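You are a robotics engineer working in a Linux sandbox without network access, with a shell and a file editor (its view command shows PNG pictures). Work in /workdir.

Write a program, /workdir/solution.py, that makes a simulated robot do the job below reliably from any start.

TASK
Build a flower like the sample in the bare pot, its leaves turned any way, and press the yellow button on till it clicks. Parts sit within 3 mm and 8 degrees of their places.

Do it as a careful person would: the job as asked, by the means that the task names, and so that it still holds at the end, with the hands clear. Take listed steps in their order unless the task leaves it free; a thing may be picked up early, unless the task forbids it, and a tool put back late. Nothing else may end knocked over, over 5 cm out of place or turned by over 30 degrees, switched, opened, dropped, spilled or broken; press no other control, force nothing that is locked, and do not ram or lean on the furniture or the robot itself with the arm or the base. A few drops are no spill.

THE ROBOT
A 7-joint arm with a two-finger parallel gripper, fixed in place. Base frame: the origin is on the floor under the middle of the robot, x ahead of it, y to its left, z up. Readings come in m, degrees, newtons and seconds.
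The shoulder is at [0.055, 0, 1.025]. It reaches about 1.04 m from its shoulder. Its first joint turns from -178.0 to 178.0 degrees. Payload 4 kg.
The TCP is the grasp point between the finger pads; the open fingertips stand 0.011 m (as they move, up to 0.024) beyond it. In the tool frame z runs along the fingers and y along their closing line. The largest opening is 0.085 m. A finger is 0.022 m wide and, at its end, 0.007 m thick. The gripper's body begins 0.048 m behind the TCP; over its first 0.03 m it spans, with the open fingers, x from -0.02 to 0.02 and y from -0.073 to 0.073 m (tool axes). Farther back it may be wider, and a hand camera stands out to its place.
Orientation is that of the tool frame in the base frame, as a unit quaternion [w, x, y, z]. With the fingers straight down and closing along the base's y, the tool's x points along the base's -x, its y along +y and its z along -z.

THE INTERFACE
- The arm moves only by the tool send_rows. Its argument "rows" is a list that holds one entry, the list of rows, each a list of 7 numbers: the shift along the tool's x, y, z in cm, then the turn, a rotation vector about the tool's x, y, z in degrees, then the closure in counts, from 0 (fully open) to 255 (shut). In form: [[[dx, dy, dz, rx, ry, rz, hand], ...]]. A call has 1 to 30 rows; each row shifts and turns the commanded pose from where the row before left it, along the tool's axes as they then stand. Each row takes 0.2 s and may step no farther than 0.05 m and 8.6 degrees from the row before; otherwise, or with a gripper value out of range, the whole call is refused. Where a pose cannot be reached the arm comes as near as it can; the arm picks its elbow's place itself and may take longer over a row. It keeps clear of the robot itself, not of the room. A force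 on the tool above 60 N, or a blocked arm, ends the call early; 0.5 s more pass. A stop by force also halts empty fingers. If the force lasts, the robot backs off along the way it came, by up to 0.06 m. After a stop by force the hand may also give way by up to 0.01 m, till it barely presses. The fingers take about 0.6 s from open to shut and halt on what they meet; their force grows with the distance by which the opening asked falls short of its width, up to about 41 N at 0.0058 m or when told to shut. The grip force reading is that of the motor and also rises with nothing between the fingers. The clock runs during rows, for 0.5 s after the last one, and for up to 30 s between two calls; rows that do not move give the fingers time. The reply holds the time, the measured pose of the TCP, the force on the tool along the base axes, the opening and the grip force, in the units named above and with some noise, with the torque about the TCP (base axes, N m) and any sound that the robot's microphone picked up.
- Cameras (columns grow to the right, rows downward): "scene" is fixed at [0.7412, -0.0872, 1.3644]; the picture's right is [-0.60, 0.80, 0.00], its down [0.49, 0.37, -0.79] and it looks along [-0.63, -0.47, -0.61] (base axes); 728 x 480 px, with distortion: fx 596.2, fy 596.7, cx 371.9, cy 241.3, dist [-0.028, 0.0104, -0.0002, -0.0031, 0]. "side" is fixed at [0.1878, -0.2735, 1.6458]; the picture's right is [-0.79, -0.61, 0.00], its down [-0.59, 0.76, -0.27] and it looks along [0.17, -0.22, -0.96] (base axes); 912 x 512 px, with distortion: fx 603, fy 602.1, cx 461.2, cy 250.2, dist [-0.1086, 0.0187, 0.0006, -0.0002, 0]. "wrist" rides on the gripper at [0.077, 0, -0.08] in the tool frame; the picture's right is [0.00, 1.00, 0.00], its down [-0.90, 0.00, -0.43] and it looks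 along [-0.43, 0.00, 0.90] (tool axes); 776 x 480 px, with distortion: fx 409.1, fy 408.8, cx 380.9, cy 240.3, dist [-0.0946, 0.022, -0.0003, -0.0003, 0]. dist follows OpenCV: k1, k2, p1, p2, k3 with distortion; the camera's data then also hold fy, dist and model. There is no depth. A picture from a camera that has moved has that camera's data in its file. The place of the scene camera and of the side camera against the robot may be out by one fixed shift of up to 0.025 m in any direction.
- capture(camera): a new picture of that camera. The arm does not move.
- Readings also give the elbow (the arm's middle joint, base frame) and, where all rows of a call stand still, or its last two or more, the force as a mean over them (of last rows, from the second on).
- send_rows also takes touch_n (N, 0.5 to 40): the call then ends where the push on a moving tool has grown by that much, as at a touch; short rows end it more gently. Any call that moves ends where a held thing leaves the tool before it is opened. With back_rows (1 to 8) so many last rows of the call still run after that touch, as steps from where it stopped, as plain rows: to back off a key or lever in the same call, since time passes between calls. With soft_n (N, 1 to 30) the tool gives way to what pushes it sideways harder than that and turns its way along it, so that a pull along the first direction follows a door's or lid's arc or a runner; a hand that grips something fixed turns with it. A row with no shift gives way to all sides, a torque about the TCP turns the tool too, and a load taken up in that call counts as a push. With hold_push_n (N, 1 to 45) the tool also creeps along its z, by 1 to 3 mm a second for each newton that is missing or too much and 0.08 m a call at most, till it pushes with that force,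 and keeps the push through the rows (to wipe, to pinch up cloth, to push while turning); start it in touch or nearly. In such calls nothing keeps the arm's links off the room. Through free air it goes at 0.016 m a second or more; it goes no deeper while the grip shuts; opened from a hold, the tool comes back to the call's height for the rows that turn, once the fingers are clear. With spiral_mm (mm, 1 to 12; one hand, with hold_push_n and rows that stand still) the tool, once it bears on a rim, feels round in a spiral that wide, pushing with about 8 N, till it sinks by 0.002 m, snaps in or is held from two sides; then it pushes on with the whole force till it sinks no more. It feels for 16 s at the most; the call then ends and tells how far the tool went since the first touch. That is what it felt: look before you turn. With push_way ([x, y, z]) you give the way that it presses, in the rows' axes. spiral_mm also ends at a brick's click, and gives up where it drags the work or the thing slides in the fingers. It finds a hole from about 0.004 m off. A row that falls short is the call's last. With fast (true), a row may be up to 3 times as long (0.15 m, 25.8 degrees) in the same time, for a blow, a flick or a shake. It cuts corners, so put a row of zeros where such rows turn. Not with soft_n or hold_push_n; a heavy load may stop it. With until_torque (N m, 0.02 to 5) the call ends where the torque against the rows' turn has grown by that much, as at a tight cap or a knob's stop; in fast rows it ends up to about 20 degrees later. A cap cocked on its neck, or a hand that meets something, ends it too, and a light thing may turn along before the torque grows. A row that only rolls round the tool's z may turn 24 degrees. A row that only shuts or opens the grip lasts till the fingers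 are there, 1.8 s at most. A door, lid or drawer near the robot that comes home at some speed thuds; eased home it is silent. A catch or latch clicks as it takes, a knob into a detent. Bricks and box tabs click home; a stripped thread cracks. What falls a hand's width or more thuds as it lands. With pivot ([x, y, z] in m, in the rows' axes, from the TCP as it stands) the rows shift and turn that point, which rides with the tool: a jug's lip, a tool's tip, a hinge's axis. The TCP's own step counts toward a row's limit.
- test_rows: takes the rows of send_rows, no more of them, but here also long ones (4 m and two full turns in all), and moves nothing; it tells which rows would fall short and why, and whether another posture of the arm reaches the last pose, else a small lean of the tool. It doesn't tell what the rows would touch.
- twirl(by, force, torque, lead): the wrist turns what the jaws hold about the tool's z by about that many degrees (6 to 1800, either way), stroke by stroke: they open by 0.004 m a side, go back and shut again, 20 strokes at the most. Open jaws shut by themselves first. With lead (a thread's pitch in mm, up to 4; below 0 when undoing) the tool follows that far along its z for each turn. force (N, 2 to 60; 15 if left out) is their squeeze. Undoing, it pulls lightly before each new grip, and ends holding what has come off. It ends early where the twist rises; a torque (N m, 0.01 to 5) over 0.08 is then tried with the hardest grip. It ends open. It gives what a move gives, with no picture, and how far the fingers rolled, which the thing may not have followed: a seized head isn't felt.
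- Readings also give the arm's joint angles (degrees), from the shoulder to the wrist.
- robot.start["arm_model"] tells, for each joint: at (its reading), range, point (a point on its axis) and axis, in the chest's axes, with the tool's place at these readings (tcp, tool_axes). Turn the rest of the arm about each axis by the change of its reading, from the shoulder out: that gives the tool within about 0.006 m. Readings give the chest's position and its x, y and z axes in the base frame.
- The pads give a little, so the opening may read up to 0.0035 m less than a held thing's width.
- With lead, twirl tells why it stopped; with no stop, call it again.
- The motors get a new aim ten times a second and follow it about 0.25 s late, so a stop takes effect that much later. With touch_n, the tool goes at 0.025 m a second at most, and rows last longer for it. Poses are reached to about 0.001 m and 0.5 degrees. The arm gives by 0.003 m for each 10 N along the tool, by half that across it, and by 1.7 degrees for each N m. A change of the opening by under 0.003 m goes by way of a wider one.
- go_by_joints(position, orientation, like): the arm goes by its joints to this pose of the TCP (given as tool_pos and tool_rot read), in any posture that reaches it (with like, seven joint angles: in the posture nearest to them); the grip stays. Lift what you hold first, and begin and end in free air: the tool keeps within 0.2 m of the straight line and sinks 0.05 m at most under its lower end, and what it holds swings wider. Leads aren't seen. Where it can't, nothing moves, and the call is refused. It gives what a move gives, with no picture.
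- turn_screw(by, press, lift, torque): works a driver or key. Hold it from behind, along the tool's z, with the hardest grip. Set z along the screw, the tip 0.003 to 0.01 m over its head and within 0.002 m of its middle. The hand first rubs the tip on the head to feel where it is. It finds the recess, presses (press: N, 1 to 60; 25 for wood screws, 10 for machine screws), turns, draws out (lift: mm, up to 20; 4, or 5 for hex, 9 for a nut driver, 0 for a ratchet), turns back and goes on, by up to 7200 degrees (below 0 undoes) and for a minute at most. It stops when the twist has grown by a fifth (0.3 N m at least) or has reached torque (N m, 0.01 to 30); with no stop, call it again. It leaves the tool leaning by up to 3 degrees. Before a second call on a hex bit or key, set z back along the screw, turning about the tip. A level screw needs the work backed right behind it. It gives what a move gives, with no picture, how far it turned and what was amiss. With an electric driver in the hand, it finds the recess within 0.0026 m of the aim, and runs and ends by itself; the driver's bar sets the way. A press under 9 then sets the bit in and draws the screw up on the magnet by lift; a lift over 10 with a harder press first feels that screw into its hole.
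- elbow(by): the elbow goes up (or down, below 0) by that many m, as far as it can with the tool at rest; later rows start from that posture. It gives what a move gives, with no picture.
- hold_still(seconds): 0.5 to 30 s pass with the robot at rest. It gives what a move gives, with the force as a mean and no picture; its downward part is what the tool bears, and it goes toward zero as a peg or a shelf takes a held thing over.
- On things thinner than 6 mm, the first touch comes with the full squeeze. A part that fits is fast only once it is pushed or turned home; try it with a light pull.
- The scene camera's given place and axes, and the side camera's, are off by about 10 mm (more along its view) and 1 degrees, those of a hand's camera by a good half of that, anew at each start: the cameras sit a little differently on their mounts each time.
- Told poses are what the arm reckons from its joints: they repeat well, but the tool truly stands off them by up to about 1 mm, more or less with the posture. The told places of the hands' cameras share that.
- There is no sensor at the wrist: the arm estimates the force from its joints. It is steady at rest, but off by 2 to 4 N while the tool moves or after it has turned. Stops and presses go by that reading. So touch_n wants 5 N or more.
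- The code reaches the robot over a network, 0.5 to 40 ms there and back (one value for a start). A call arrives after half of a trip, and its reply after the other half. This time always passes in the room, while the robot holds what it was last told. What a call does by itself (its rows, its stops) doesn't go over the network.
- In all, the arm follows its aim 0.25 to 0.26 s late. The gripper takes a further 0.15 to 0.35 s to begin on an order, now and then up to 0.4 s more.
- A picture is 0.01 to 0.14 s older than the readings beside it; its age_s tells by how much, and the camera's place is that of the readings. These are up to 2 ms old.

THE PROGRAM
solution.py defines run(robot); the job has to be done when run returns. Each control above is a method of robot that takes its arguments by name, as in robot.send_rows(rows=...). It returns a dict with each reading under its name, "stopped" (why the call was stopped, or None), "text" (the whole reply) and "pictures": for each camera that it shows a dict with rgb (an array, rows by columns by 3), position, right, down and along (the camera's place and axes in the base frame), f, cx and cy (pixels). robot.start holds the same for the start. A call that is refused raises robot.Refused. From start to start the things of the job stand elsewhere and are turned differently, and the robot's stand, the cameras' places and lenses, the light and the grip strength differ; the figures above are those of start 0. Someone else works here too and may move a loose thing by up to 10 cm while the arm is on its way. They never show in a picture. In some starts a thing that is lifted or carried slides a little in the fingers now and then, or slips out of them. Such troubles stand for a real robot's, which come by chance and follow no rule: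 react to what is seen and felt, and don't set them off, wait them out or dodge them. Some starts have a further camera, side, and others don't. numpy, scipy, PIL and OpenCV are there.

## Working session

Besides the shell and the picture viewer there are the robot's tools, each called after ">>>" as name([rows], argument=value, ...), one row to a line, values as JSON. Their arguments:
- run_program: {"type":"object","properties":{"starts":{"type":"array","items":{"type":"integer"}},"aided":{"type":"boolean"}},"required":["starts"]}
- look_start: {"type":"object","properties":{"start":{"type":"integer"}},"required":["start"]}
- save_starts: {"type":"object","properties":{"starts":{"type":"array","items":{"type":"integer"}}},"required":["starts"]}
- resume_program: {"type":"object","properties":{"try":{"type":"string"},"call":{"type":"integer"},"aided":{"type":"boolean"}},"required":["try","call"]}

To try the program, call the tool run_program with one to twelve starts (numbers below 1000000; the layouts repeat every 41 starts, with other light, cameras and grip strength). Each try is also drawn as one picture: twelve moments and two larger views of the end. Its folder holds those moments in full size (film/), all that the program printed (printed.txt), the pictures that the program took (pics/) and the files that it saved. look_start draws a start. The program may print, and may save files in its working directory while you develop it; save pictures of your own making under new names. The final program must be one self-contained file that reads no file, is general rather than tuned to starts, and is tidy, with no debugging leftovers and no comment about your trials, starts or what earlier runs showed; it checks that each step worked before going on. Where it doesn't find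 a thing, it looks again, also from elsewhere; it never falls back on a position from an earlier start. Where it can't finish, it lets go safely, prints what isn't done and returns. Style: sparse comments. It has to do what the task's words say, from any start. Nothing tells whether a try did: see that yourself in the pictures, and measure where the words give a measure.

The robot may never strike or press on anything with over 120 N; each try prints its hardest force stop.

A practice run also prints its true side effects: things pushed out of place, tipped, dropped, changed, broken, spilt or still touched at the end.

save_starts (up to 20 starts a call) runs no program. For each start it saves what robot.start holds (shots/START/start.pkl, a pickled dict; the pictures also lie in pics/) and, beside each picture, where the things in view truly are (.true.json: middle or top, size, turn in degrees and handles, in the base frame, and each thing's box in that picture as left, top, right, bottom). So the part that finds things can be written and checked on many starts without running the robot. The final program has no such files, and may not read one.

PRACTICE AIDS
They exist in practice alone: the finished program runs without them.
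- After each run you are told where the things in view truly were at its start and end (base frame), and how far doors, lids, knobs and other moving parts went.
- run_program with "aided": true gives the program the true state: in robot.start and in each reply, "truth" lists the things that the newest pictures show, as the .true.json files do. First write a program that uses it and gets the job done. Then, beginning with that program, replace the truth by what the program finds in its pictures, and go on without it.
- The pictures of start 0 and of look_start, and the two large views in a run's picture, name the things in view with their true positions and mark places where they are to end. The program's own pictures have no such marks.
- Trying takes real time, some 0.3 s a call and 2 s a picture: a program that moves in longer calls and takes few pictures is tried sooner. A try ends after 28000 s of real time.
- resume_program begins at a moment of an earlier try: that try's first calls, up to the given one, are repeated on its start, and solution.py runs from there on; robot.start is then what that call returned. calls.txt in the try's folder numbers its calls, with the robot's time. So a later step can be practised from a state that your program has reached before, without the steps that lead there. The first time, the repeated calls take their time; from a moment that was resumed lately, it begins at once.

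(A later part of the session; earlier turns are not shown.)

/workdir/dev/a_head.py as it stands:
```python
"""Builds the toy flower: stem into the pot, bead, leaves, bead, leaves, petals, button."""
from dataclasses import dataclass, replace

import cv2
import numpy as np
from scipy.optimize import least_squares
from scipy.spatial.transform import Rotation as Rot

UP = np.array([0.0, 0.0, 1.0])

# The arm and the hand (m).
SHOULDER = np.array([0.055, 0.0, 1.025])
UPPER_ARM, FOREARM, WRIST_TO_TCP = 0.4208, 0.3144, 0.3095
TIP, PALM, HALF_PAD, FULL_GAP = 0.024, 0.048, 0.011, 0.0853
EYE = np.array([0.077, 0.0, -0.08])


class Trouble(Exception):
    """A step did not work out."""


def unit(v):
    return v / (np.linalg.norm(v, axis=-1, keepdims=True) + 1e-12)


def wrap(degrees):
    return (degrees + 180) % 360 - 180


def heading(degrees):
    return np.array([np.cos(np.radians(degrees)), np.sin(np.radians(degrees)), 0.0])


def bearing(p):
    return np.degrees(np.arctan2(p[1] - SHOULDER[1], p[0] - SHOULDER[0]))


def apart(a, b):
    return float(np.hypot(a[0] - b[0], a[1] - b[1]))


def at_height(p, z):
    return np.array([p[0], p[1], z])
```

```bash
cd /workdir && cat dev/c_view.py dev/d_parts.py
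```

```text
def ramp(x, low, high):
    return np.clip((x - low) / (high - low), 0, 1)


class View:
    """A picture with its camera; mount (a shift and a turn in the camera's axes) corrects the told place."""

    def __init__(self, picture, mount=np.zeros(6)):
        self.told = np.array(picture["position"]), np.array([picture[k] for k in ("right", "down", "along")])
        self.focus = np.array([picture["f"], picture.get("fy", picture["f"])])
        self.middle = np.array([picture["cx"], picture["cy"]])
        self.dist = np.array(picture.get("dist", np.zeros(5)), float)
        self.rgb = cv2.GaussianBlur(picture["rgb"].astype(np.float32), (0, 0), 0.7)
        self.size = np.array(self.rgb.shape[1::-1])
        self.free = np.ones(self.rgb.shape[:2], np.float32)
        r, g, b = cv2.split(np.log(self.rgb + 8))
        red, blue = r - g, b - g
        self.colour = {"red": red,
                       "green": ramp(-red, 0.0, 0.25) * ramp(-blue, 0.03, 0.15),
                       "pink": ramp(blue, -0.14, 0.0) * ramp(red, 0.05, 0.15),
                       "yellow": ramp(-blue - red, 0.25, 0.6) * ramp(red, -0.2, -0.05)}
        self.remount(mount)

    def remount(self, mount):
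        eye, axes = self.told
        self.eye = eye + mount[:3] @ axes
        self.axes = Rot.from_rotvec(mount[3:]).as_matrix().T @ axes

    def project(self, points):
        q = (points - self.eye) @ self.axes.T
        depth = np.maximum(q[..., 2], 1e-3)
        x, y = np.clip(q[..., 0] / depth, -1.6, 1.6), np.clip(q[..., 1] / depth, -1.6, 1.6)
        k1, k2, p1, p2, k3 = self.dist
        r2 = x * x + y * y
        scale = 1 + r2 * (k1 + r2 * (k2 + r2 * k3))
        return np.stack([x * scale + 2 * p1 * x * y + p2 * (r2 + 2 * x * x),
                         y * scale + 2 * p2 * x * y + p1 * (r2 + 2 * y * y)], -1) * self.focus + self.middle

    def on_plane(self, pixels, z):
        flat = ((np.asarray(pixels, float) - self.middle) / self.focus).reshape(-1, 1, 2)
        rays = np.c_[cv2.undistortPoints(flat, np.eye(3), self.dist)[:, 0], np.ones(len(flat))] @ self.axes
        points = self.eye + rays * (z - self.eye[2]) / np.minimum(rays[:, 2:], -1e-3)
        return points.reshape(np.shape(pixels)[:-1] + (3,))

    def within(self, pixels, margin=3):
        return np.all((pixels > margin) & (pixels < self.size - margin), -1)

    def sample(self, image, pixels):
        flat = pixels.reshape(-1, 2)
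        grid = np.resize(flat, (len(flat) // 1000 + 1, 1000, 2)).astype(np.float32)
        values = cv2.remap(image, grid, None, cv2.INTER_LINEAR, borderMode=cv2.BORDER_REPLICATE)
        return values.reshape((-1,) + image.shape[2:])[:len(flat)].reshape(pixels.shape[:-1] + image.shape[2:])

    def shows(self, points):
        pixels = self.project(points)
        return self.within(pixels) & (self.sample(self.free, pixels) > 0.5)

    def draw(self, image, pieces, value, corner=(0, 0), grow=0):
        """Fills the outlines of convex pieces."""
        for piece in pieces:
            hull = cv2.convexHull(np.round(16 * (self.project(piece) - corner)).astype(np.int32))
            cv2.fillConvexPoly(image, hull, value, shift=4)
            if grow:
                cv2.polylines(image, [hull], True, value, 2 * grow, shift=4)

    def normals(self, points, tangents):
        along = unit(self.project(points + 1e-4 * tangents) - self.project(points) + 1e-9)
        return along[..., ::-1] * [1, -1]

    def contrast(self, pixels, normals, reach=1.3):
        """From 0 to 1: how clearly an edge runs through each pixel, across its normal."""
        a, b = (self.sample(self.rgb, pixels + side * reach * normals) for side in (1, -1))
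        step = np.linalg.norm(a - b, axis=-1) / ((a + b).mean(-1) / 2 + 25)
        return step / (step + 0.18) * self.within(pixels)

    def snap(self, pixels, normals, reach):
        """The nearest clear edge along each normal, and its weight."""
        offsets = np.arange(-reach - 1.5, reach + 1.6, 0.5)
        profile = self.sample(self.rgb, pixels[:, None] + offsets[:, None] * normals[:, None])
        step = np.linalg.norm(profile[:, 4:] - profile[:, :-4], axis=-1) / (profile.mean((1, 2))[:, None] + 25)
        left, peak, right = step[:, :-2], step[:, 1:-1], step[:, 2:]
        offsets = offsets[3:-3]
        merit = np.where((peak >= left) & (peak > right), peak / (peak + 0.18), 0)
        merit = merit * np.exp(-0.5 * (offsets / reach) ** 2)
        k = np.arange(len(pixels)), merit.argmax(1)
        found = merit[k] > 0
        shift = offsets[k[1]] + 0.25 * found * (right[k] - left[k]) / np.maximum(2 * peak[k] - left[k] - right[k], 1e-6)
        weight = ramp(peak[k], 0.03, 0.18) * found * self.within(pixels, reach + 3)
        return pixels + shift[:, None] * normals, weight


def settle_edges(views, edges_of, u, reaches=(4, 3, 2, 1.5)):
    """Fits u (in units of its prior spread) so that edges_of(u), one array a view, lie on the pictures' edges."""
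    def pixels(u):
        return np.vstack([view.project(edges[:, :3]) for view, edges in zip(views, edges_of(u))])

    for reach in reaches:
        normals, targets, weights = [], [], []
        for view, edges in zip(views, edges_of(u)):
            normals.append(view.normals(edges[:, :3], edges[:, 3:6]))
            target, weight = view.snap(view.project(edges[:, :3]), normals[-1], reach)
            targets.append(target)
            weights.append(weight)
        normals, targets, weights = np.vstack(normals), np.vstack(targets), np.concatenate(weights)
        here = pixels(u)
        miss = ((targets - here) * normals).sum(1)
        slope = np.stack([((pixels(u + 0.01 * e) - here) * normals).sum(1) / 0.01 for e in np.eye(len(u))], 1)
        change = np.zeros(len(u))
        for _ in range(5):
            w = 0.5 * weights / (1 + ((miss - slope @ change) / (0.35 * reach)) ** 2)
            change = np.linalg.solve(slope.T * w @ slope + np.eye(len(u)), slope.T * w @ miss - u)
        u = u + change
    return u, weights * (np.abs(miss - slope @ change) < 1.0)


def circle(radius, z, n=40):
    turn = np.arange(n) * 2 * np.pi / n
    return np.c_[radius * np.cos(turn), radius * np.sin(turn), np.full(n, z)]


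def circle_edge(radius, z, n=40):
    """Points of a circle, each with its tangent."""
    return np.c_[circle(radius, z, n), np.cross(UP, circle(1.0, 0.0, n))]


def turned(profile):
    return np.vstack([circle(radius, z) for radius, z in profile])


class Shape:
    """Convex pieces round the part's middle, from a turned profile and flat blades given in mm."""

    def __init__(self, colour, height, profile, bore=0.0, blades=0, blade=(), peg=()):
        self.colour, self.height, self.bore, self.blades = colour, height / 1000, bore / 1000, blades
        self.radius = max(r for r, z in profile) / 1000
        self.span = max([self.radius] + [x / 1000 for x, y in blade])
        flat = np.array([(x, side * y, z) for x, y in blade for side in (1, -1) for z in (1.4, 3.2)])
        pieces = [turned(profile)] + [Rot.from_euler("z", 360 * k / blades, True).apply(flat) for k in range(blades)]
        self.pieces = [piece / 1000 - self.height / 2 * UP for piece in pieces]
        self.peg = [turned(peg) / 1000 - self.height / 2 * UP] if peg else []


SHAPES = {
    "stem": Shape("green", 130, [(3.4, 0), (4.9, 3.8), (4.9, 119.8), (3.2, 121.6)],
                  peg=[(3, 121.6), (3.2, 127.8), (2, 129.6)]),
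    "bead": Shape("green", 26, [(10, 0), (10.7, 0.7), (10.7, 25), (9.8, 25.9)], bore=5.4),
    "leaves": Shape("green", 13, [(10.7, 0), (10.7, 11.3), (9.6, 12.7)], bore=5.4, blades=2,
                    blade=[(9, 4.2), (14, 8.2), (18, 11), (22, 12.6), (26, 13), (30, 12.3), (34, 10.5), (38, 7.3),
                           (42, 3.4), (44.4, 0)]),
    "petals": Shape("pink", 13, [(13.7, 0), (13.7, 11.3), (12.3, 12.8)], bore=5.4, blades=6,
                    blade=[(12, 4.2), (18, 8.3), (23, 10.4), (28, 11.3), (32, 10.9), (36, 9.3), (38.9, 6.3),
                           (40.3, 2.3), (40.7, 0)]),
    "button": Shape("yellow", 18, [(12.4, 0), (12.9, 0.4), (12.9, 8), (12.4, 10.6), (11, 13.3), (8.5, 15.5),
                                   (5, 17.2), (1, 18)]),
}


@dataclass(eq=False)
class Part:
    kind: str
    p: np.ndarray
    R: Rot
    sunk: float = 0.0
    score: float = 0.0

    @property
    def shape(self):
        return SHAPES[self.kind]

    @property
    def axis(self):
        return self.R.apply(UP)

    @property
    def foot(self):
        return self.p - self.axis * self.shape.height / 2

    def pieces(self, peg=False):
        lowest = [-1, -1, self.sunk - self.shape.height / 2]
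        pieces = self.shape.pieces + (self.shape.peg if peg else [])
        return [self.p + self.R.apply(np.maximum(piece, lowest)) for piece in pieces]

    def moved(self, move):
        return replace(self, p=self.p + move[:3], R=Rot.from_rotvec(move[3:]) * self.R)

    def seen_from(self, p, R):
        return replace(self, p=R.inv().apply(self.p - p), R=R.inv() * self.R)

    def carried_to(self, p, R):
        return replace(self, p=p + R.apply(self.p), R=R * self.R)

    def columns(self):
        return [(*piece[:, :2].mean(0), np.linalg.norm(piece[:, :2] - piece[:, :2].mean(0), axis=1).max(), piece[:, 2].max())
                for piece in self.pieces(peg=True)]

    def edges(self, view):
        """Rows of point, tangent and paint (1, or -1 for bare wood) on the outline and the end face in view."""
        pieces, shape, found = self.pieces(peg=True), self.shape, []
        hulls = [cv2.convexHull(view.project(piece).astype(np.float32), returnPoints=False)[:, 0] for piece in pieces]
        outlines = [view.project(piece[hull]).astype(np.float32) for piece, hull in zip(pieces, hulls)]
        facing = np.sign((view.eye - self.p) @ self.axis)
        foremost = 0 if facing > 0 and shape.blades else len(pieces) - 1 if facing > 0 and shape.peg else None
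        for k, (piece, hull) in enumerate(zip(pieces, hulls)):
            corners = piece[np.r_[hull, hull[0]]]
            run = np.r_[0, np.cumsum(np.linalg.norm(np.diff(view.project(corners), axis=0), axis=1) + 1e-6)]
            stations = np.linspace(0, run[-1], max(int(run[-1] / 4), 32), endpoint=False)
            points = np.stack([np.interp(stations, run, corners[:, i]) for i in range(3)], 1)
            tangents = unit(np.roll(points, -1, 0) - np.roll(points, 1, 0))
            bare = (k == foremost) & ((points - self.foot) @ self.axis > 0.004)
            bare |= [all(cv2.pointPolygonTest(other, tuple(pixel), True) < -1 for j, other in enumerate(outlines) if j != k)
                     for pixel in view.project(points).tolist()]
            found.append(np.c_[points, tangents, np.full(len(points), 1 if k < len(shape.pieces) else -1)][bare])
        circles = [(shape.bore + 0.0002, shape.height / 2 - 0.0008), (shape.radius - 0.0003, shape.height / 2 - 0.0003)]
        for radius, z in circles[:2 * bool(shape.bore)]:
            edge = circle_edge(radius, facing * z)
            edge = np.c_[self.p + self.R.apply(edge[:, :3]), self.R.apply(edge[:, 3:]), np.ones(len(edge))]
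            found.append(edge[[cv2.pointPolygonTest(outlines[0], tuple(pixel), True) > 2.5
                               for pixel in view.project(edge[:, :3]).tolist()]])
        found = np.vstack(found)
        return found[view.shows(found[:, :3])]


def finger_pieces(gap):
    """The fingers and their links as convex pieces, in the tool's axes."""
    g, tip = gap / 2, TIP - 0.013 * (gap / FULL_GAP) ** 2
    knuckle = 0.036 + 0.3 * g
    spans = [[(0.011, g, g + 0.008, tip), (0.011, g, g + 0.008, tip - 0.038)],
             [(0.011, g + 0.006, g + 0.014, tip - 0.006), (0.014, g + 0.003, g + 0.02, tip - 0.042)],
             [(0.016, g + 0.003, g + 0.021, tip - 0.04), (0.018, 0.006, knuckle, -0.07)],
             [(0.014, g + 0.012, g + 0.026, tip - 0.043), (0.014, g + 0.02, g + 0.04, -0.055)]]
    return [np.array([(sx * x, side * y, z) for x, y0, y1, z in span for y in (y0, y1) for sx in (1, -1)])
            for span in spans for side in (1, -1)]
```

```bash
cd /workdir && cat dev/e_find.py dev/f_bench.py
```

```text
SOIL, RIM, RIM_INSIDE = 0.056, 0.0465, 0.0415
BLOCK_TOP, BLOCK_RADIUS, STEM_IN_BLOCK, STEM_IN_POT = 0.028, 0.049, 0.02, 0.03
POT = turned([(0.034, -SOIL), (0.043, -0.014), (RIM + 0.001, -0.013), (RIM + 0.001, 0.002)])


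def patch(image, corner, size):
    shift = np.float32([[1, 0, -corner[0]], [0, 1, -corner[1]]])
    return cv2.warpAffine(image, shift, tuple(int(n) for n in size), flags=cv2.INTER_NEAREST)


def match(view, part, reach, needed=0.9):
    """Slides the part over its level, to where its colour fills its outline and is missing round it."""
    pixels = view.project(np.vstack(part.pieces()))
    band = int(0.004 * view.focus[0] / np.linalg.norm(part.p - view.eye)) + 2
    corner = np.floor(pixels.min(0)) - band
    size = np.ceil(pixels.max(0)) + band + 1 - corner
    inside = np.zeros(size[::-1].astype(int), np.float32)
    view.draw(inside, part.pieces(), 1, corner)
    halo = cv2.dilate(inside, cv2.getStructuringElement(cv2.MORPH_ELLIPSE, (2 * band + 1,) * 2))
    halo -= cv2.dilate(inside, cv2.getStructuringElement(cv2.MORPH_CROSS, (3, 3)))
    if part.shape.bore:
        end = np.sign((view.eye - part.p) @ part.axis) * part.shape.height / 2
        view.draw(inside, [part.p + part.R.apply(circle(part.shape.bore, end))], 0, corner)
    free = patch(view.free, corner - reach, size + 2 * reach)
    colour = patch(view.colour[part.shape.colour], corner - reach, size + 2 * reach) * free
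    seen = [cv2.matchTemplate(free, zone, cv2.TM_CCORR) for zone in (inside, halo)]
    filled = [cv2.matchTemplate(colour, zone, cv2.TM_CCORR) / (n + 1) for zone, n in zip((inside, halo), seen)]
    share = np.minimum(seen[0] / (inside.sum() + 1), seen[1] / (halo.sum() + 1))
    _, score, _, place = cv2.minMaxLoc((filled[0] - filled[1]) * ramp(share, needed - 0.15, needed))
    return replace(part, p=view.on_plane(view.project(part.p) + place - reach, part.p[2]), score=score)


def resting(kind, table, tumbled=False):
    """The ways in which a part may rest on the table, as (height of its middle, turn, length hidden)."""
    shape = SHAPES[kind]
    yaws = range(0, 360 // shape.blades, 12) if shape.blades else [0]
    if kind == "stem":
        ways = [(table + BLOCK_TOP - STEM_IN_BLOCK + shape.height / 2, Rot.identity(), STEM_IN_BLOCK)]
    else:
        ways = [(table + shape.height / 2, Rot.from_euler("z", yaw, True), 0.0) for yaw in yaws]
    if tumbled and kind in ("stem", "bead"):
        yaws = range(0, 180, 4 if kind == "stem" else 20)
        ways += [(table + shape.radius, Rot.from_euler("ZY", [yaw, 90], True), 0.0) for yaw in yaws]
    return ways


def find_parts(view, table, kinds, tumbled=()):
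    """Loose parts that the view shows whole; what is found is marked as not free."""
    found = []
    for colour in {SHAPES[kind].colour for kind in kinds}:
        ways = [(kind, *way) for kind in kinds if SHAPES[kind].colour == colour
                for way in resting(kind, table, kind in tumbled)]
        _, labels, stats, _ = cv2.connectedComponentsWithStats((view.colour[colour] * view.free > 0.5).astype(np.uint8))
        for label in np.flatnonzero(stats[:, 4] > 80)[1:]:
            blob = np.argwhere(labels == label)[:, ::-1]
            for _ in range(3):
                blob = blob[view.free[blob[:, 1], blob[:, 0]] > 0.5]
                if len(blob) < 80:
                    break
                middle = (blob.min(0) + blob.max(0)) / 2
                spot = view.on_plane(middle, table)
                area = len(blob) * (np.linalg.norm(spot - view.eye) / view.focus[0]) ** 2
                if apart(spot, SHOULDER) > 1.0 or not 2e-4 < area < 0.012:
                    break
                reach = int(np.ptp(blob, axis=0).max() / 2) + 4
                tries = [match(view, Part(kind, view.on_plane(middle, z), R, sunk), reach) for kind, z, R, sunk in ways]
                tries = [match(view, part, 4) for part in sorted(tries, key=lambda part: -part.score)[:6]]
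                best = max(tries, key=lambda part: part.score)
                if best.score < 0.55:
                    break
                found.append(best)
                view.draw(view.free, best.pieces(peg=True), 0, grow=1)
    return found


def find_rims(view, table):
    """The middles of the soil in clay pots, with how clearly their rims show, the clearest first."""
    pitch, half = 0.0015, 300
    steps = pitch * np.arange(-half, half + 1)
    origin = view.on_plane(view.middle, table + SOIL + 0.002)
    points = origin + np.stack([*np.meshgrid(steps, steps), np.zeros((len(steps),) * 2)], -1)
    pixels = view.project(points)
    red = np.clip(view.sample(view.colour["red"], pixels), 0.1, 0.65)
    red = (red - cv2.GaussianBlur(red, (0, 0), 3)) * view.shows(points)
    r = np.hypot(*np.meshgrid(steps[half - 32:half + 33], steps[half - 32:half + 33]))
    ring = (np.abs(r - (RIM + RIM_INSIDE) / 2) < 0.0018).astype(np.float32)
    score = cv2.filter2D(np.clip(red / 0.06, -1, 1).astype(np.float32), -1, ring / ring.sum())
    rims = []
    for _ in range(3):
        _, best, _, (x, y) = cv2.minMaxLoc(score)
        cv2.circle(score, (x, y), int(1.8 * RIM / pitch), 0, -1)
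        rims.append((points[y, x] - 0.002 * UP, best))
    return rims


def shifted(edges, centre, moves):
    """The edges' points after each of the moves (a shift, and a turn about the centre)."""
    turns = Rot.from_rotvec(moves[:, 3:]).as_matrix()
    return centre + moves[:, None, :3] + (edges[:, :3] - centre) @ turns.transpose(0, 2, 1)


def evidence(view, part, moves=np.zeros((1, 6))):
    """For each move of the part, how well the picture shows its edges with its colour inside."""
    edges = part.edges(view)
    if len(edges) < 12:
        return np.zeros(len(moves))
    edges = edges[::len(edges) // 120 + 1]
    pixels = view.project(shifted(edges, part.p, moves))
    normals = view.normals(edges[:, :3], edges[:, 3:6])
    outer, inner = (edges[:, 6] * (view.sample(view.colour[part.shape.colour], pixels + side * normals) - 0.5)
                    for side in (2.0, -2.0))
    return (view.contrast(pixels, normals, 1.6) * (0.7 + 0.6 * inner) + 0.4 * (inner - outer)).mean(1)


def grid(*ranges):
    """All sums of multiples of some moves, each given as (move, how many to either side)."""
    counts = np.meshgrid(*[np.arange(-n, n + 1) for move, n in ranges])
    return sum(count.reshape(-1, 1) * move for count, (move, n) in zip(counts, ranges))


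def shift(v):
    return np.r_[v, 0, 0, 0]


def turn(axis, degrees, lever=np.zeros(3)):
    """A small turn about a point that lies lever away from the part's middle."""
    rotvec = np.radians(degrees) * np.asarray(axis, float)
    return np.r_[np.cross(lever, rotvec), rotvec]


def best_move(view, part, moves):
    return part.moved(moves[evidence(view, part, moves).argmax()])


def refine(view, part, spreads, start=None, reaches=(3, 2, 1.5)):
    """Fits the part to the picture's edges, from start on; spreads are the moves it is likely to be off by."""
    start, spreads = start or part, np.array(spreads)
    edges = start.edges(view)
    if len(edges) < 12:
        return replace(part, score=0.0)
    first = np.linalg.lstsq(spreads.T, np.r_[start.p - part.p, (start.R * part.R.inv()).as_rotvec()], rcond=None)[0]
    swell = 0.0002 * unit(np.cross(edges[:, 3:6], edges[:, :3] - view.eye))

    def edges_of(u):
        return [np.c_[shifted(edges, start.p, (u[None, 1:] - first) @ spreads)[0] + u[0] * swell, edges[:, 3:6]]]

    u, _ = settle_edges([view], edges_of, np.r_[0, first], reaches)
    part = start.moved((u[1:] - first) @ spreads)
    return replace(part, score=float(evidence(view, part)[0]))


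def fit_resting(view, part):
    x, y = 0.002 * np.eye(3)[:2]
    spins = [(turn(UP, 2), 4)] if part.shape.blades or abs(part.axis[2]) < 0.5 else []
    part = best_move(view, part, grid((shift(x / 3), 4), (shift(y / 3), 4), *spins))
    return refine(view, part, [shift(x), shift(y), turn(UP, 4), shift(0.0003 * UP)])


def fit_held(view, part, tcp, R):
    """The part as it lies between the pads, and whether it has slid or swivelled on their faces."""
    x, y, z = R.as_matrix().T
    grip = tcp + TIP * z - part.p
    ray = unit(tcp + TIP * z - view.eye)
    stiff = [shift(0.0006 * y), turn(x, 0.3, grip), turn(part.axis, 8)]
    tilt = 3.0 if part.shape.bore else 1.5
    slid = part
    for step in (1.0, 0.4):
        sideways = shift(0.0008 * step * np.cross(y, ray))
        slid = best_move(view, slid, grid((sideways, 12), (shift(0.003 * step * ray), 1), (turn(y, tilt * step / 2, grip), 6)))
        slid = best_move(view, slid, grid((turn(slid.axis, 3 * step), 6), (shift(0.0004 * step * y), 2)))
    for _ in range(2):
        slid = refine(view, part, [shift(0.002 * x), shift(0.002 * z), turn(y, tilt, grip)] + stiff, slid)
    still = refine(view, part, [shift(0.0008 * x), shift(0.0004 * z), turn(y, 0.4, grip)] + stiff, slid, (2, 1.5))
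    drift = still.p - part.p
    swivel = np.degrees(np.cross(part.axis, slid.axis) @ y)
    if np.hypot(drift @ x, drift @ z) > 0.0018 or abs(swivel) > 2.5 or slid.score > still.score + 0.12:
        return slid, True
    return still, False


def pot_edges(soil, bare, off=(0, 0, 0, 0)):
    """The two edges of the rim and the hole, whose sizes may be off a little."""
    circles = [(RIM + off[0], 0.002 + off[2], 48), (RIM_INSIDE + off[1], 0.002 + off[2], 48),
               (0.0052 + off[3], -0.0015, 32)]
    return np.vstack([circle_edge(*c) for c in circles[:2 + bare]]) + np.r_[soil, 0, 0, 0]


def fit_pot(view, soil, bare, reach=0.004, depth=0.0002):
    """The middle of the soil, and the share of the rim in view that is found there (nan if it is hidden)."""
    edges = pot_edges(soil, bare)
    painted = cv2.dilate(view.colour["green"] + view.colour["pink"], np.ones((7, 7)))
    edges = edges[view.shows(edges[:, :3]) & (view.sample(painted, view.project(edges[:, :3])) < 0.6)]
    if len(edges) < 30:
        return soil, np.nan
    shifts = grid(*[(0.001 * axis, int(reach / 0.001)) for axis in np.eye(3)[:2]])
    contrast = view.contrast(view.project(edges[:, :3] + shifts[:, None]), view.normals(edges[:, :3], edges[:, 3:6]), 2)
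    spread = np.array([0.004, 0.004, depth])
    u, weights = settle_edges([view], lambda u: [edges + np.r_[u * spread, 0, 0, 0]],
                              shifts[contrast.mean(1).argmax()] / spread, (5, 4, 3, 2, 1.5))
    return soil + u * spread, float(weights.mean())


def fit_planted(view, soil, covered):
    """The stem in the pot, which has a little play; parts cover so much of it above the soil."""
    shape = SHAPES["stem"]
    stem = Part("stem", soil + (shape.height / 2 - STEM_IN_POT) * UP, Rot.identity(), STEM_IN_POT + covered)
    leans = [turn(axis, 0.3, soil - stem.p) for axis in np.eye(3)[:2]]
    start = best_move(view, stem, grid(*[(lean, 6) for lean in leans]))
    return refine(view, stem, [2.5 * lean for lean in leans] + [shift(0.0003 * UP)], start)


def calibrate(views, soils):
    """The camera's mount and the pot's place from views of the bare pot, and how badly the views disagree."""
    sights = [view.axes @ (soil - view.eye) for view, soil in zip(views, soils)]

    def misfit(x):
        rows = [x[:3] / 0.006, x[3:6] / 0.01, x[9:] / 0.02]
        for view, sight in zip(views, sights):
            view.remount(x[:6])
            error = view.axes @ (x[6:9] - view.eye) - sight * (1 + x[9])
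            depth = error @ unit(sight)
            rows += [(error - depth * unit(sight)) / 0.0002, [depth / 0.0006]]
        return np.concatenate(rows)

    rough = least_squares(misfit, np.r_[np.zeros(6), np.mean(soils, 0), 0], x_scale=0.001)
    spread = np.r_[[0.006] * 3, [0.01] * 3, [0.005] * 3, 0.001, 0.001, 0.002, 0.0005, [0.0002] * 3 * len(views)]

    def edges_of(u):
        x = u * spread
        for view in views:
            view.remount(rough.x[:6] + x[:6])
        return [pot_edges(rough.x[6:9] + x[6:9] + jitter, True, x[9:13]) for jitter in x[13:].reshape(-1, 3)]

    u, _ = settle_edges(views, edges_of, np.zeros(len(spread)), (3, 2, 1.5, 1.5))
    x = rough.x[:9] + (u * spread)[:9]
    return x[:6], x[6:], float(np.sqrt(np.mean(rough.fun[7:] ** 2)))


STACK = ["stem", "bead", "leaves", "bead", "leaves", "petals", "button"]
SEATS = [-STEM_IN_POT] + [sum(SHAPES[kind].height for kind in STACK[1:n]) for n in range(1, len(STACK) + 1)]
STEM_TOP = SHAPES["stem"].height - STEM_IN_POT
PETALS = STACK.index("petals")
USUAL_TABLE = 0.76


def flower_columns(soil, count):
    """Columns round a pot with the first count parts in it."""
    tops = [(RIM + 0.001, 0.002), (0.006, STEM_TOP)]
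    tops += [(SHAPES[kind].span + 0.001, SEATS[n + 1]) for n, kind in enumerate(STACK) if n]
    return [(soil[0], soil[1], radius, soil[2] + top) for radius, top in tops[:count + 1]]


def flower_pieces(soil, count):
    feet = [-SOIL, 0] + SEATS[1:]
    return [turned([(radius, soil[2] + foot), (radius, top)]) + [x, y, 0]
            for (x, y, radius, top), foot in zip(flower_columns(soil, count), feet)]


def shade(view, colour, points):
    """The mean of a colour over those of the points that are in view; nan if most are not."""
    shown = view.shows(points)
    return view.sample(view.colour[colour], view.project(points[shown])).mean() if shown.mean() > 0.4 else np.nan


class Bench:
    """What is known of the things on the table, kept up to date from the hand's camera."""

    def __init__(self, robot, arm):
        self.robot, self.arm = robot, arm
        self.mount, self.table = np.zeros(6), USUAL_TABLE
        self.pot = self.sample = self.block = None
        self.loose, self.tumbled, self.built = [], set(), 0
        self.held = self.grasped = None

    def columns(self, without=None):
        found = [column for part in self.loose if part is not without for column in part.columns()]
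        if self.sample is not None:
            found += flower_columns(self.sample, len(STACK))
        if self.block is not None:
            found.append((self.block[0], self.block[1], BLOCK_RADIUS, self.table + BLOCK_TOP))
        return found

    def look(self):
        arm = self.arm
        view = View(self.robot.capture(camera="wrist")["pictures"]["wrist"], self.mount)
        # A held part shows right up to the pads, but the stem is too dark there to judge its width.
        gap = arm.gap + (0 if self.held is None else -0.002 if self.held.kind == "stem" else 0.004)
        view.draw(view.free, [arm.p + arm.R.apply(piece) for piece in finger_pieces(gap)], 0)
        return view

    def check_hold(self, view):
        """Measures the held part and hides it in the view; returns whether it has slid."""
        arm = self.arm
        part, slid = fit_held(view, self.grasped.carried_to(arm.p, arm.R), arm.p, arm.R)
        if part.score < 0.45:
            raise Trouble(f"the {part.kind} sits badly in the fingers")
        self.held = part.seen_from(arm.p, arm.R)
        if slid:
            self.grasped = self.held
        view.draw(view.free, part.pieces(peg=True), 0, grow=3)
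        return slid

    def is_bare(self, view, soil):
        plants = max(shade(view, colour, soil + circle(r, 0)) for colour in ("green", "pink") for r in (0.008, 0.025))
        hole, earth = (np.median(view.sample(view.rgb, view.project(soil + circle(r, 0)))[:, 0]) for r in (0.002, 0.015))
        return plants < 0.2 and hole < 0.7 * earth

    def track_pots(self, view):
        """Both pots, by their rims or their petals."""
        free = view.free.copy()
        crowns = find_parts(view, self.table + SOIL + SEATS[PETALS], ["petals"])
        view.free = free
        soils = [at_height(crown.p, self.table + SOIL) for crown in crowns]
        for soil, score in find_rims(view, self.table):
            if score > 0.4 and all(apart(soil, other) > 0.02 for other in soils):
                soil, share = fit_pot(view, soil, False)
                if share > 0.55:
                    soils.append(soil)
        for soil in soils:
            if apart(soil, self.pot) < 0.003:
                continue
            petals = shade(view, "pink", soil + circle(0.022, SEATS[PETALS] + 0.003))
            button = shade(view, "yellow", soil + circle(0.009, SEATS[-1] - 0.008))
            known = self.sample is not None and apart(soil, self.sample) < 0.03
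            if apart(soil, self.pot) < 0.02:
                self.pot = soil
            elif known or petals > 0.5 and (self.built <= PETALS or button > 0.3):
                self.sample = soil
            elif apart(soil, self.pot) < 0.13 and (petals < 0.3 or button < 0.1):
                self.pot = soil
            elif self.sample is None and not self.is_bare(view, soil):
                self.sample = soil

    def take_stock(self, view, keep=None):
        """Updates the pots and the loose parts; returns the part of the view that was open to it."""
        self.track_pots(view)
        for soil, count in ((self.pot, self.built), (self.sample, len(STACK))):
            if soil is not None:
                view.draw(view.free, flower_pieces(soil, count), 0, grow=3)
                self.loose = [part for part in self.loose if part is keep or apart(part.p, soil) > 0.04]
        if keep:
            view.draw(view.free, keep.pieces(peg=True), 0, grow=2)
        surveyed = view.free.copy()
        hidden = [part for part in self.loose if part is keep or not view.shows(np.vstack(part.pieces())).all()]
        found = find_parts(view, self.table, set(STACK[self.built:]), self.tumbled)
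        self.loose = found + [part for part in hidden if all(apart(part.p, new.p) > 0.015 for new in found)]
        for part in found:
            if part.sunk:
                self.block = part.p
        view.free = surveyed

    def confirm(self, part):
        """A close look at a loose part; returns it as it really lies, or None if it is not there."""
        view = self.look()
        reach = int(0.02 * view.focus[0] / np.linalg.norm(part.p - view.eye))
        seen = match(view, match(view, part, reach, 0.5), 4, 0.5)
        seen = fit_resting(view, seen) if seen.score > 0.45 else None
        if seen and seen.score < 0.55:
            seen = None
        self.loose = [other for other in self.loose if other is not part] + ([seen] if seen else [])
        self.take_stock(view, seen)
        return seen

    def find_stem(self, view):
        """The planted stem, or None if it does not show where the pot is thought to be."""
        soil, share = fit_pot(view, self.pot, False)
        if share > 0.6 and self.built <= PETALS:
            self.pot = soil
        stem = fit_planted(view, self.pot, max(SEATS[self.built], 0))
        return stem if stem.score > 0.62 else None

    def score_next(self, view):
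        """How clearly the view shows the next part in its place on the flower."""
        soil, share = fit_pot(view, self.pot, False)
        soil = soil if share > 0.6 else self.pot
        if not self.built:
            return fit_planted(view, soil, 0).score
        shape = SHAPES[STACK[self.built]]
        part = Part(STACK[self.built], soil + (SEATS[self.built] + shape.height / 2) * UP, Rot.identity())
        if shape.blades:
            turns = [part.moved(turn(UP, yaw)) for yaw in range(0, 360 // shape.blades, 5)]
            part = max(turns, key=lambda part: evidence(view, part, grid(*[(shift(0.001 * e), 2) for e in np.eye(3)[:2]])).max())
        return fit_resting(view, part).score
```

```bash
cd /workdir && cat dev/lib.py dev/t_stock.py dev/exp3.py
```

```text
import sys,pickle,glob,os,time; sys.path.insert(0,'/workdir/dev')
for _f in ('a_head','b_arm','c_view','d_parts','e_find','f_bench'):
    if os.path.exists(f'/workdir/dev/{_f}.py'): exec(compile(open(f'/workdir/dev/{_f}.py').read(),_f,'exec'))
MM=pickle.load(open('/workdir/dev/mounts.pkl','rb'))
NAMES={'flower stem':'stem','stem bead':'bead','leaf pair':'leaves','petal ring':'petals','flower button':'button'}
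def pose(r):
    w,x,y,z=r['tool_rot']; return np.array(r['tool_pos']),Rot.from_quat([x,y,z,w])
def wview(e,mount,mask=True):
    v=View(e[1]['pictures']['wrist'],mount); p,R=pose(e[2])
    if mask: v.draw(v.free,[p+R.apply(q) for q in finger_pieces(e[2]['finger_gap'])],0)
    return v
def true_parts(T): return [Part(NAMES[t['name']],np.array(t['centre']),Rot.from_euler('z',t['yaw'],True)) for t in T if t['name'] in NAMES and 'centre' in t]
def canvas(v,s=1): return cv2.resize(np.clip(v.rgb[...,::-1],0,255).astype(np.uint8),None,fx=s,fy=s,interpolation=cv2.INTER_CUBIC)
def dots(im,px,s=1,col=(0,0,255)):
    for q in px: cv2.circle(im,tuple(np.round(((q+.5)*s-.5)*4).astype(int).tolist()),4 if s>1 else 2,col,-1,shift=2)
def sheet(g,cols,out,scale=1):
    g=list(g); h=max(x.shape[0] for x in g); w=max(x.shape[1] for x in g)
    g=[cv2.copyMakeBorder(x,0,h-x.shape[0],0,w-x.shape[1],0) for x in g]
    while len(g)%cols: g.append(np.zeros_like(g[0]))
    m=np.vstack([np.hstack(g[r:r+cols]) for r in range(0,len(g),cols)])
    cv2.imwrite(out,m if scale==1 else cv2.resize(m,None,fx=scale,fy=scale,interpolation=cv2.INTER_AREA))
def crop(im,c,h):
    im=cv2.copyMakeBorder(im,h,h,h,h,0); x,y=int(c[0]),int(c[1]); return im[y:y+2*h,x:x+2*h].copy()
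def log(run): return pickle.load(open(f'/workdir/runs/{run}/log.pkl','rb'))
exec(open('/workdir/dev/lib.py').read())
class A: pass
for run,x in MM.items():
    L=log(run); B=Bench(None,None); B.mount=x[:6]; B.pot=x[6:9].copy(); B.table=x[8]-SOIL; o=[]; t0=time.time(); sn=[]
    for k,e in enumerate(L[1:],1):
        if 'wrist' not in e[1]['pictures']: continue
        if e[0]=='after':
            a=B.score_next(wview(e,x[:6])); B.built+=1; sn.append('%.2f/%.2f'%(a,B.score_next(wview(e,x[:6])) if B.built<7 else 0))
        if e[0] not in('survey','cal','above','pre','after') or B.built==7: continue
        v=wview(e,x[:6]); old=list(B.loose); B.take_stock(v); T=true_parts(e[1]['truth'])
        for q in B.loose:
            if not any(q is w for w in old):
                d=min([(apart(q.p,t.p)) for t in T if t.kind==q.kind]+[9])
                if d>.004 or q.score<.65: o.append('%d:%s %.2f d%.0f'%(k,q.kind,q.score,min(d,.999)*1e3))
        gone=[w.kind for w in old if all(apart(w.p,q.p)>.01 for q in B.loose) and any(apart(w.p,t.p)<.005 and t.kind==w.kind for t in T)]
        if gone: o.append('%d:GONE %s'%(k,gone))
        pt=[t['centre'] for t in e[1]['truth'] if t['name']=='flower pot']
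        if pt and apart(pt[0],B.pot)>.003: o.append('%d:POT %.0f'%(k,apart(pt[0],B.pot)*1e3))
        if k in(3,9): o.append('[%d parts, sample %s]'%(len(B.loose),None if B.sample is None else np.round(B.sample[:2],3)))
    print(run,'%.0fs'%(time.time()-t0),'; '.join(o)); 
    if sn: print('    ',*sn)
import pickle
LOG=[]
import builtins
_f=open('dbg.txt','w')
def print(*a,**k):
    builtins.print(*a,**k,file=_f,flush=True)
    if a and any(w in str(a[0]) for w in ('SLIDE','MOVED')): builtins.print(*a)
def run(robot):
    try:
        a=Arm(robot); LOG.append(('start',robot.start,robot.start)); work(a,robot)
    except Exception as e: builtins.print('ERR',repr(e)[:100])
    finally: pickle.dump(LOG,open('log.pkl','wb'))
def work(a,robot):
    W=[]
    def upd(T):
        for t in T:
            if 'centre' not in t: continue
            n=t['name']; old=[w for w in W if w['name']==n]
            if old:
                o=min(old,key=lambda w:np.linalg.norm(np.subtract(w['centre'],t['centre'])))
                two=n in('stem bead','leaf pair')
                if two and len(old)==2:
                    same=[w for w in old if np.linalg.norm(np.subtract(w['centre'],t['centre']))<.004]
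                    o=same[0] if same else next((w for w in old if w.get('cur')),o)
                if not two or len(old)==2 or np.linalg.norm(np.subtract(o['centre'],t['centre']))<.01: o.update(t); continue
            W.append(dict(t))
    def shot(tag,cam='wrist'):
        r=robot.capture(camera=cam); LOG.append((tag,r,a.reply)); upd(r['truth'])
    def show(tag):
        r=a.reply; ex={k:v for k,v in r.items() if k not in ('stopped','time_s','tool_pos','tool_rot','wrist_force','moment','finger_gap','finger_force','joint angles','elbow',"joints allow a turn about the tool's z of",'chest position','chest axes','text','pictures','truth','mean force') and not k.startswith('stopped in')}
        print(tag,np.round((a.p-a.goal_p)*1000,1),'F',a.force,'gap',a.gap,'STOP' if r['stopped'] else '',ex or '')
    g=lambda n:[w for w in W if w['name']==n]
    xy=lambda t:np.array(t['centre'][:2])
    def obs(skip):
        o=[]
        for w in W:
            if any(w is s for s in skip): continue
            if w['name']=='sample flower': o+=[(*xy(w),.047,.909),(*xy(w),.014,.927)]
            elif 'size' in w and 'foot_top_z' in w: o.append((*xy(w),max(w['size'][:2])/2*(.7 if 'leaf' in w['name'] else 1),w['foot_top_z'][1]))
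        return o
    H=hand_outline(.04)
    def gp(pitch): return np.array([-min(.006,.0004*pitch),0,TIP])
    def best(c,z,zt,pitch,skip,yaws=None):
        if yaws is None: yaws=bearing(c)+np.arange(-140,141,10)
        out=[(-9,0)]; O=obs(skip)
        for y in yaws:
            R=orient(y,pitch); p=at_height(c,z)-R.apply(gp(pitch)); st=max(strain(p,R),strain(at_height(p,zt),R))
            if st<1: out.append((min(clearance(p+R.apply(H),O),.02)-.01*max(st-.5,0)-1e-6*abs(wrap(y-bearing(c))),y))
        return max(out)
    upd(robot.start['truth']); P=g('flower pot')[0]
    e0=a.reply['elbow']; a.note(robot.elbow(by=0.25)); print('elbow',e0,a.reply['elbow'],a.reply['joint angles']); a.resync()
    def view(c,R,dist,tag,z=.816,ray=(-.35,0,.937)):
        p=at_height(c,z)-dist*R.apply(ray)-R.apply(EYE)
        if strain(p,R)>1 or p[2]<.965: return False
        a.go(p,R,rest=1); shot(tag); return True
    c=xy(P)
    for db in (0,-20,20):
        cc=SHOULDER+heading(bearing(c)+db)*min(apart(c,SHOULDER)-.03,.68); print(view(cc,orient(bearing(cc),25),.40,'survey',.76,(-.43,0,.903)),end=' ')
    for psi,out,side in ((0,0,0),(110,0,22),(110,0,-22),(0,25,0),(-110,0,22),(-110,0,-22)):
        c=xy(P); b=bearing(c)
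        for more in range(0,40,5):
            R=Rot.from_rotvec(heading(b-90)*(out+more)+heading(b)*side,degrees=True)*orient(b+psi)
            if any(view(c,R,d,'cal') for d in (.25,.27,.29,.32)): print(more,end=' '); break
    print()
    def brief(t): print('     true',t['name'],t['centre'],t['tilt'],t['foot_top_z'])
    def pick(t,tip,zt,zplace,prefer):
        t['cur']=True
        for k in range(3):
            c=xy(t); yaws=[t['yaw'],t['yaw']+180] if t['name']=='leaf pair' else None
            opts=[]
            for pitch in (0,10,20,26,32,38):
                z=tip+(HALF_PAD+gp(pitch)[0])*np.sin(np.radians(pitch))
                s1,yaw=best(c,z,zt,pitch,[t],yaws); s2,_=best(xy(P),zplace,zt,pitch,[t,P,S]+done)
                opts.append((s1+s2-.0002*abs(pitch-prefer),pitch,yaw,z))
            sc,pitch,yaw,z=max(opts); print('== pick',t['name'],'score',round(sc,3),'pitch',pitch,'r',round(apart(c,SHOULDER),2))
            R=orient(yaw,pitch); p=at_height(c,z)-R.apply(gp(pitch))
            a.to_height(max(a.goal_p[2],.975)); a.set_gap(.04); a.go(at_height(p,.975),R); shot('above')
            if apart(xy(t),c)>.004: print('MOVED',t['name']); continue
            a.to_height(t['foot_top_z'][1]+0.045,rest=1); shot('pre')
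            if apart(xy(t),c)>.004: print('MOVED',t['name']); continue
            break
        ok=a.go(p,step=0.015,touch=8); show('down')
        if not ok: a.to_height(a.p[2]+.001)
        a.grip(0); show('shut'); shot('shut'); t0=a.R.inv().apply(np.array(t['centre'])-a.p)
        a.to_height(a.goal_p[2]+0.03,step=0.01); a.to_height(zt,rest=1); shot('held'); slide(t,t0)
        return t0,pitch
    def slide(t,t0):
        d=np.round((a.R.inv().apply(np.array(t['centre'])-a.p)-t0)*1000)
        if abs(d).max()>1 or t['tilt']>1 or a.reply['stopped']: print('   SLIDE',t['name'],d,t['tilt'],a.gap,a.reply['stopped'])
        if a.gap<.005:
            a.note(robot.hold_still(seconds=2)); shot('lost','scene'); shot('lost'); brief(t); raise RuntimeError('lost')
    def place(t,t0,pitch,z0,z1):
        h=t['size'][2]/2
        for k in range(3):
            c=xy(P); cl,yaw=best(c,max(z1,.83),a.goal_p[2],pitch,[t,P,S]+done); R=orient(yaw,pitch)
            off=heading(yaw)*-.035 if t['name']!='leaf pair' else heading(yaw)*-.01+heading(yaw+90)*.035
            if t is S: off=off*.3
            p=at_height(c,z0+h)-R.apply(t0)
            a.go(at_height(p+off,a.goal_p[2]),R); shot('over')
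            a.to_height(p[2]+.012,rest=1); shot('beside')
            if apart(xy(P),c)<.004: break
            print('MOVED pot'); a.to_height(1.0)
        slide(t,t0)
        t1=a.R.inv().apply(np.array(t['centre'])-a.p)
        if np.linalg.norm(t1-t0)>.0015: t0=t1
        p=at_height(c,z0+h)-R.apply(t0)
        a.go(p+.004*UP,rest=1); shot('hover')
        if t is not S and pitch<25: z1=max(z1,z1+(.916+.003)-(p[2]+z1-z0+PALM))
        a.go(p+(z1-z0)*UP,step=0.005,touch=8); show(f'ins want {z1:.4f}')
    def release(t):
        a.grip(0.04); a.to_height(a.p[2]+.01); a.to_height(.965,rest=1); shot('after'); brief(t); t['cur']=False; done.append(t)
    S=g('flower stem')[0]; done=[]
    t0,pitch=pick(S,0.898-0.045,1.05,.87,0); place(S,t0,pitch,.816,.783); release(S)
    beads=g('stem bead'); leaves=g('leaf pair'); seat=0.816; top=.916
    for t,h,tip,pref in ((beads[0],.026,.008,26),(leaves[0],.013,.003,0),(beads[1],.026,.008,0),(leaves[1],.013,.003,0),(g('petal ring')[0],.013,.005,0)):
        t0,pitch=pick(t,0.76+tip,.975,seat+tip,pref); place(t,t0,pitch,top,seat-0.002); release(t); seat+=h
    t=g('flower button')[0]; t0,pitch=pick(t,0.762,.975,seat,0); place(t,t0,pitch,top,seat-0.002)
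    for k in range(1):
        a.to_height(a.aim_p[2]-0.002,touch=30); show('push')
    release(t); shot('end','scene')
```

```bash
cd /workdir && time python dev/t_stock.py 2>&1 | cut -c1-900; cat dev/t_cal.py | head -80
```

```text
011_start8 20s 3:bead 0.71 d4; 3:bead 0.73 d261; [8 parts, sample [0.849 0.033]]; 6:petals 0.96 d5; 6:bead 0.78 d5; [7 parts, sample [0.85  0.032]]; 10:button 0.55 d7; 17:bead 0.55 d264; 26:leaves 0.60 d7
     1.04/0.26 0.78/0.43 0.90/0.50 0.65/0.46 0.79/0.14 0.98/0.29 1.13/0.00
012_start10 4s 2:button 0.60 d157; 2:leaves 0.61 d2; 3:button 0.65 d2; 3:stem 0.63 d1; [4 parts, sample None]; 5:stem 0.59 d2; 6:bead 0.74 d141; 6:bead 0.71 d7; 6:GONE ['button']; 8:button 0.62 d836; 8:stem 0.60 d7; [6 parts, sample None]
012_start17 9s 2:bead 0.55 d59; [5 parts, sample [ 0.328 -0.446]]; 5:bead 0.64 d7; 6:petals 0.74 d7; 8:button 0.64 d494; 8:bead 0.68 d8; [7 parts, sample [ 0.327 -0.446]]
012_start19 7s 2:bead 0.61 d98; 3:bead 0.64 d132; [7 parts, sample [ 0.505 -0.605]]; 4:stem 0.58 d26; 8:button 0.66 d673; 8:button 0.55 d652; 9:leaves 0.77 d5; [8 parts, sample [ 0.504 -0.607]]
012_start3 9s 1:stem 0.62 d3; 2:stem 0.56 d5; 2:bead 0.62 d1; 3:bead 0.62 d168; [6 parts, sample [ 0.893 -0.035]]; 4:bead 0.60 d1; 7:leaves 0.66 d7; 8:stem 0.56 d21; 9:stem 0.64 d1; [6 parts, sample [ 0.894 -0.034]]
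012_start5 7s [6 parts, sample [ 0.457 -0.468]]; 8:button 0.63 d761; 8:bead 0.68 d96; [8 parts, sample [ 0.456 -0.469]]
012_start9 7s 2:stem 0.63 d13; 2:GONE ['stem']; [6 parts, sample [ 0.508 -0.475]]; 8:button 0.55 d754; 8:stem 0.72 d7; 8:leaves 0.56 d566; [9 parts, sample [ 0.507 -0.477]]
013_start3 25s 1:stem 0.60 d2; 2:stem 0.57 d2; 2:bead 0.62 d0; 3:bead 0.61 d167; [6 parts, sample [ 0.893 -0.035]]; 4:bead 0.59 d1; 7:leaves 0.60 d8; 8:stem 0.59 d19; [6 parts, sample [ 0.894 -0.033]]; 10:stem 0.59 d1; 10:bead 0.75 d96; 11:petals 0.57 d5; 11:stem 0.64 d1; 11:bead 0.73 d95; 26:bead 0.78 d164; 26:bead 0.75 d166; 27:bead 0.82 d166; 27:bead 0.73 d163; 34:leaves 0.62 d2; 42:button 0.64 d0; 58:GONE ['button']
     1.00/0.32 0.75/0.45 0.88/0.52 0.68/0.52 0.81/0.17 0.89/0.25 0.76/0.00
013_start46 18s 1:stem 0.57 d4; 3:GONE ['stem']; [6 parts, sample [ 0.458 -0.468]]; 8:button 0.71 d759; 8:bead 0.67 d95; [8 parts, sample [ 0.458 -0.47 ]]; 18:bead 0.80 d50; 19:bead 0.70 d56; 19:bead 0.57 d80; 19:bead 0.73 d5; 34:bead 0.58 d107
     1.04/0.27 0.73/0.43 0.92/0.51 0.87/0.59 0.86/0.15
013_start51 17s 1:bead 0.57 d0; 2:leaves 0.67 d6; 2:leaves 0.64 d1; 2:GONE ['bead']; [5 parts, sample None]; 5:GONE ['bead']; 6:bead 0.74 d140; 6:GONE ['button']; 7:stem 0.63 d13; 7:bead 0.62 d155; 7:GONE ['stem']; 8:button 0.60 d838; 8:button 0.68 d560; [8 parts, sample None]; 11:stem 0.75 d8; 11:bead 0.60 d127; 26:bead 0.76 d142; 26:bead 0.76 d92; 26:GONE ['leaves']; 27:bead 0.78 d89; 27:bead 0.64 d132
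     1.10/0.23 0.74/0.49 0.90/0.49 0.67/0.47
013_start58 27s 1:petals 0.77 d5; 2:bead 0.60 d62; 3:POT 4; [5 parts, sample [ 0.327 -0.439]]; 4:petals 0.72 d5; 7:petals 0.74 d5; 8:button 0.68 d495; 8:leaves 0.61 d638; [8 parts, sample [ 0.327 -0.443]]; 17:button 0.70 d4; 17:petals 0.71 d5; 17:bead 0.58 d80; 19:button 0.74 d5; 25:petals 0.72 d4; 33:petals 0.71 d5; 41:petals 0.71 d5; 49:petals 0.71 d5; 50:POT 3; 51:POT 3; 57:POT 3; 58:POT 3; 59:POT 3
     0.95/0.31 0.71/0.45 0.85/0.43 0.64/0.43 0.81/0.14 0.95/0.17 1.11/0.00
013_start60 20s 1:bead 0.64 d1; 1:stem 0.58 d3; 2:bead 0.61 d2; 2:stem 0.62 d17; 2:leaves 0.67 d8; 2:GONE ['stem']; 3:stem 0.65 d2; [6 parts, sample [ 0.505 -0.605]]; 4:bead 0.74 d4; 4:stem 0.59 d19; 6:bead 0.64 d5; 8:button 0.56 d879; 8:button 0.62 d671; 8:button 0.56 d652; [9 parts, sample [ 0.503 -0.607]]; 10:bead 0.72 d132; 11:bead 0.62 d4; 18:leaves 0.63 d3
     0.99/0.24 0.69/0.41 0.84/0.46 0.65/0.45 0.82/0.13 0.97/0.27 0.87/0.00
013_start9 19s 2:stem 0.62 d15; 2:GONE ['stem']; [6 parts, sample [ 0.508 -0.476]]; 8:button 0.62 d754; 8:leaves 0.57 d573; [9 parts, sample [ 0.508 -0.477]]; 19:bead 0.89 d7; 20:bead 0.70 d72; 20:bead 0.60 d76; 21:bead 0.70 d72; 29:bead 0.80 d137; 29:bead 0.64 d156; 29:GONE ['leaves']
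     0.98/0.22 0.70/0.37 0.84/0.44 0.67/0.38 0.79/0.13 0.95/0.18 1.09/0.00
import sys,pickle,glob
exec(open('dev/a_head.py').read()+open('dev/b_arm.py').read()+open('dev/c_view.py').read())
def pot_edges(c,ro=.0465,ri=.0415,dz=.002,rh=.0052):
    u,v=np.eye(3)[:2]
    return np.vstack([arc(c+dz*UP,u,v,ro,48),arc(c+dz*UP,u,v,ri,48),arc(c-.0015*UP,u,v,rh,32)])
def search(view,edges,shifts):
    px=view.project(edges[None,:,:3]+shifts[:,None]); n=view.normals(edges[:,:3],edges[:,3:])
    return shifts[view.contrast(px,n[None],2).mean(1).argmax()]
def calib(L):
    V=[View(r['pictures']['wrist']) for t,r,s in L if t=='cal']
    c0=np.array([t for t in L[4][1]['truth'] if t['name']=='flower pot'][0]['centre']); c0[2]=.816
    g=np.arange(-.014,.0141,.001); sh=np.array([(x,y,0) for x in g for y in g]); M=[];RR=[]
    for v in V:
        c=c0+search(v,pot_edges(c0),sh)
        u,q=settle_edges([v],lambda u:[pot_edges(c+u[:3]*.01)],np.zeros(3),(5,4,3,2,1.5))
        M.append(v.axes@(c+u[:3]*.01-v.eye))
    def res(x):
        out=[x[:3]/.006,x[3:6]/.01,[x[9]/.02]]
        for v,m in zip(V,M):
            v.remount(x[:6]); q=v.axes@(x[6:9]-v.eye); m=m*(1+x[9]); d=unit(m); e=q-m
            out+=[(e-(e@d)*d)/.0002,[(e@d)/.0006]]
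        return np.concatenate(out)
    s=least_squares(res,np.r_[np.zeros(6),c0,0],x_scale=.001); x=s.x
    S=np.r_[[.006]*3,[.01]*3,[.005]*3,.001,.001,.002,.0005,[.0002]*18]
    def E(u):
        d=u*S
        for v in V: v.remount(x[:6]+d[:6])
        return [pot_edges(x[6:9]+d[6:9]+d[13+3*k:16+3*k],.0465+d[9],.0415+d[10],.002+d[11],.0052+d[12]) for k in range(len(V))]
    u,q=settle_edges(V,E,np.zeros(len(S)),(3,2,1.5,1.5)); d=u*S
    return x[:9]+d[:9],c0,np.sqrt(np.mean(s.fun[7:]**2)),np.r_[.0465+d[9],.0415+d[10],.002+d[11],.0052+d[12],d[13:].std()]*1e3,q.mean()
if __name__=='__main__':
  MM={}
  for f in sorted(glob.glob('runs/01[123]*/log.pkl')):
    L=pickle.load(open(f,'rb')); x,c0,rms,rr,q=calib(L); MM[f.split('/')[1]]=x
    print(f[5:17],np.round(x[:3]*1e3,1),np.round(np.degrees(x[3:6]),2),'pot',np.round((x[6:9]-c0)*1e3,1),'rms %.2f'%(rms),np.round(rr,2),round(q,2))
  pickle.dump(MM,open('dev/mounts.pkl','wb'))
real	3m9.331s
user	3m8.023s
sys	0m3.538s
```

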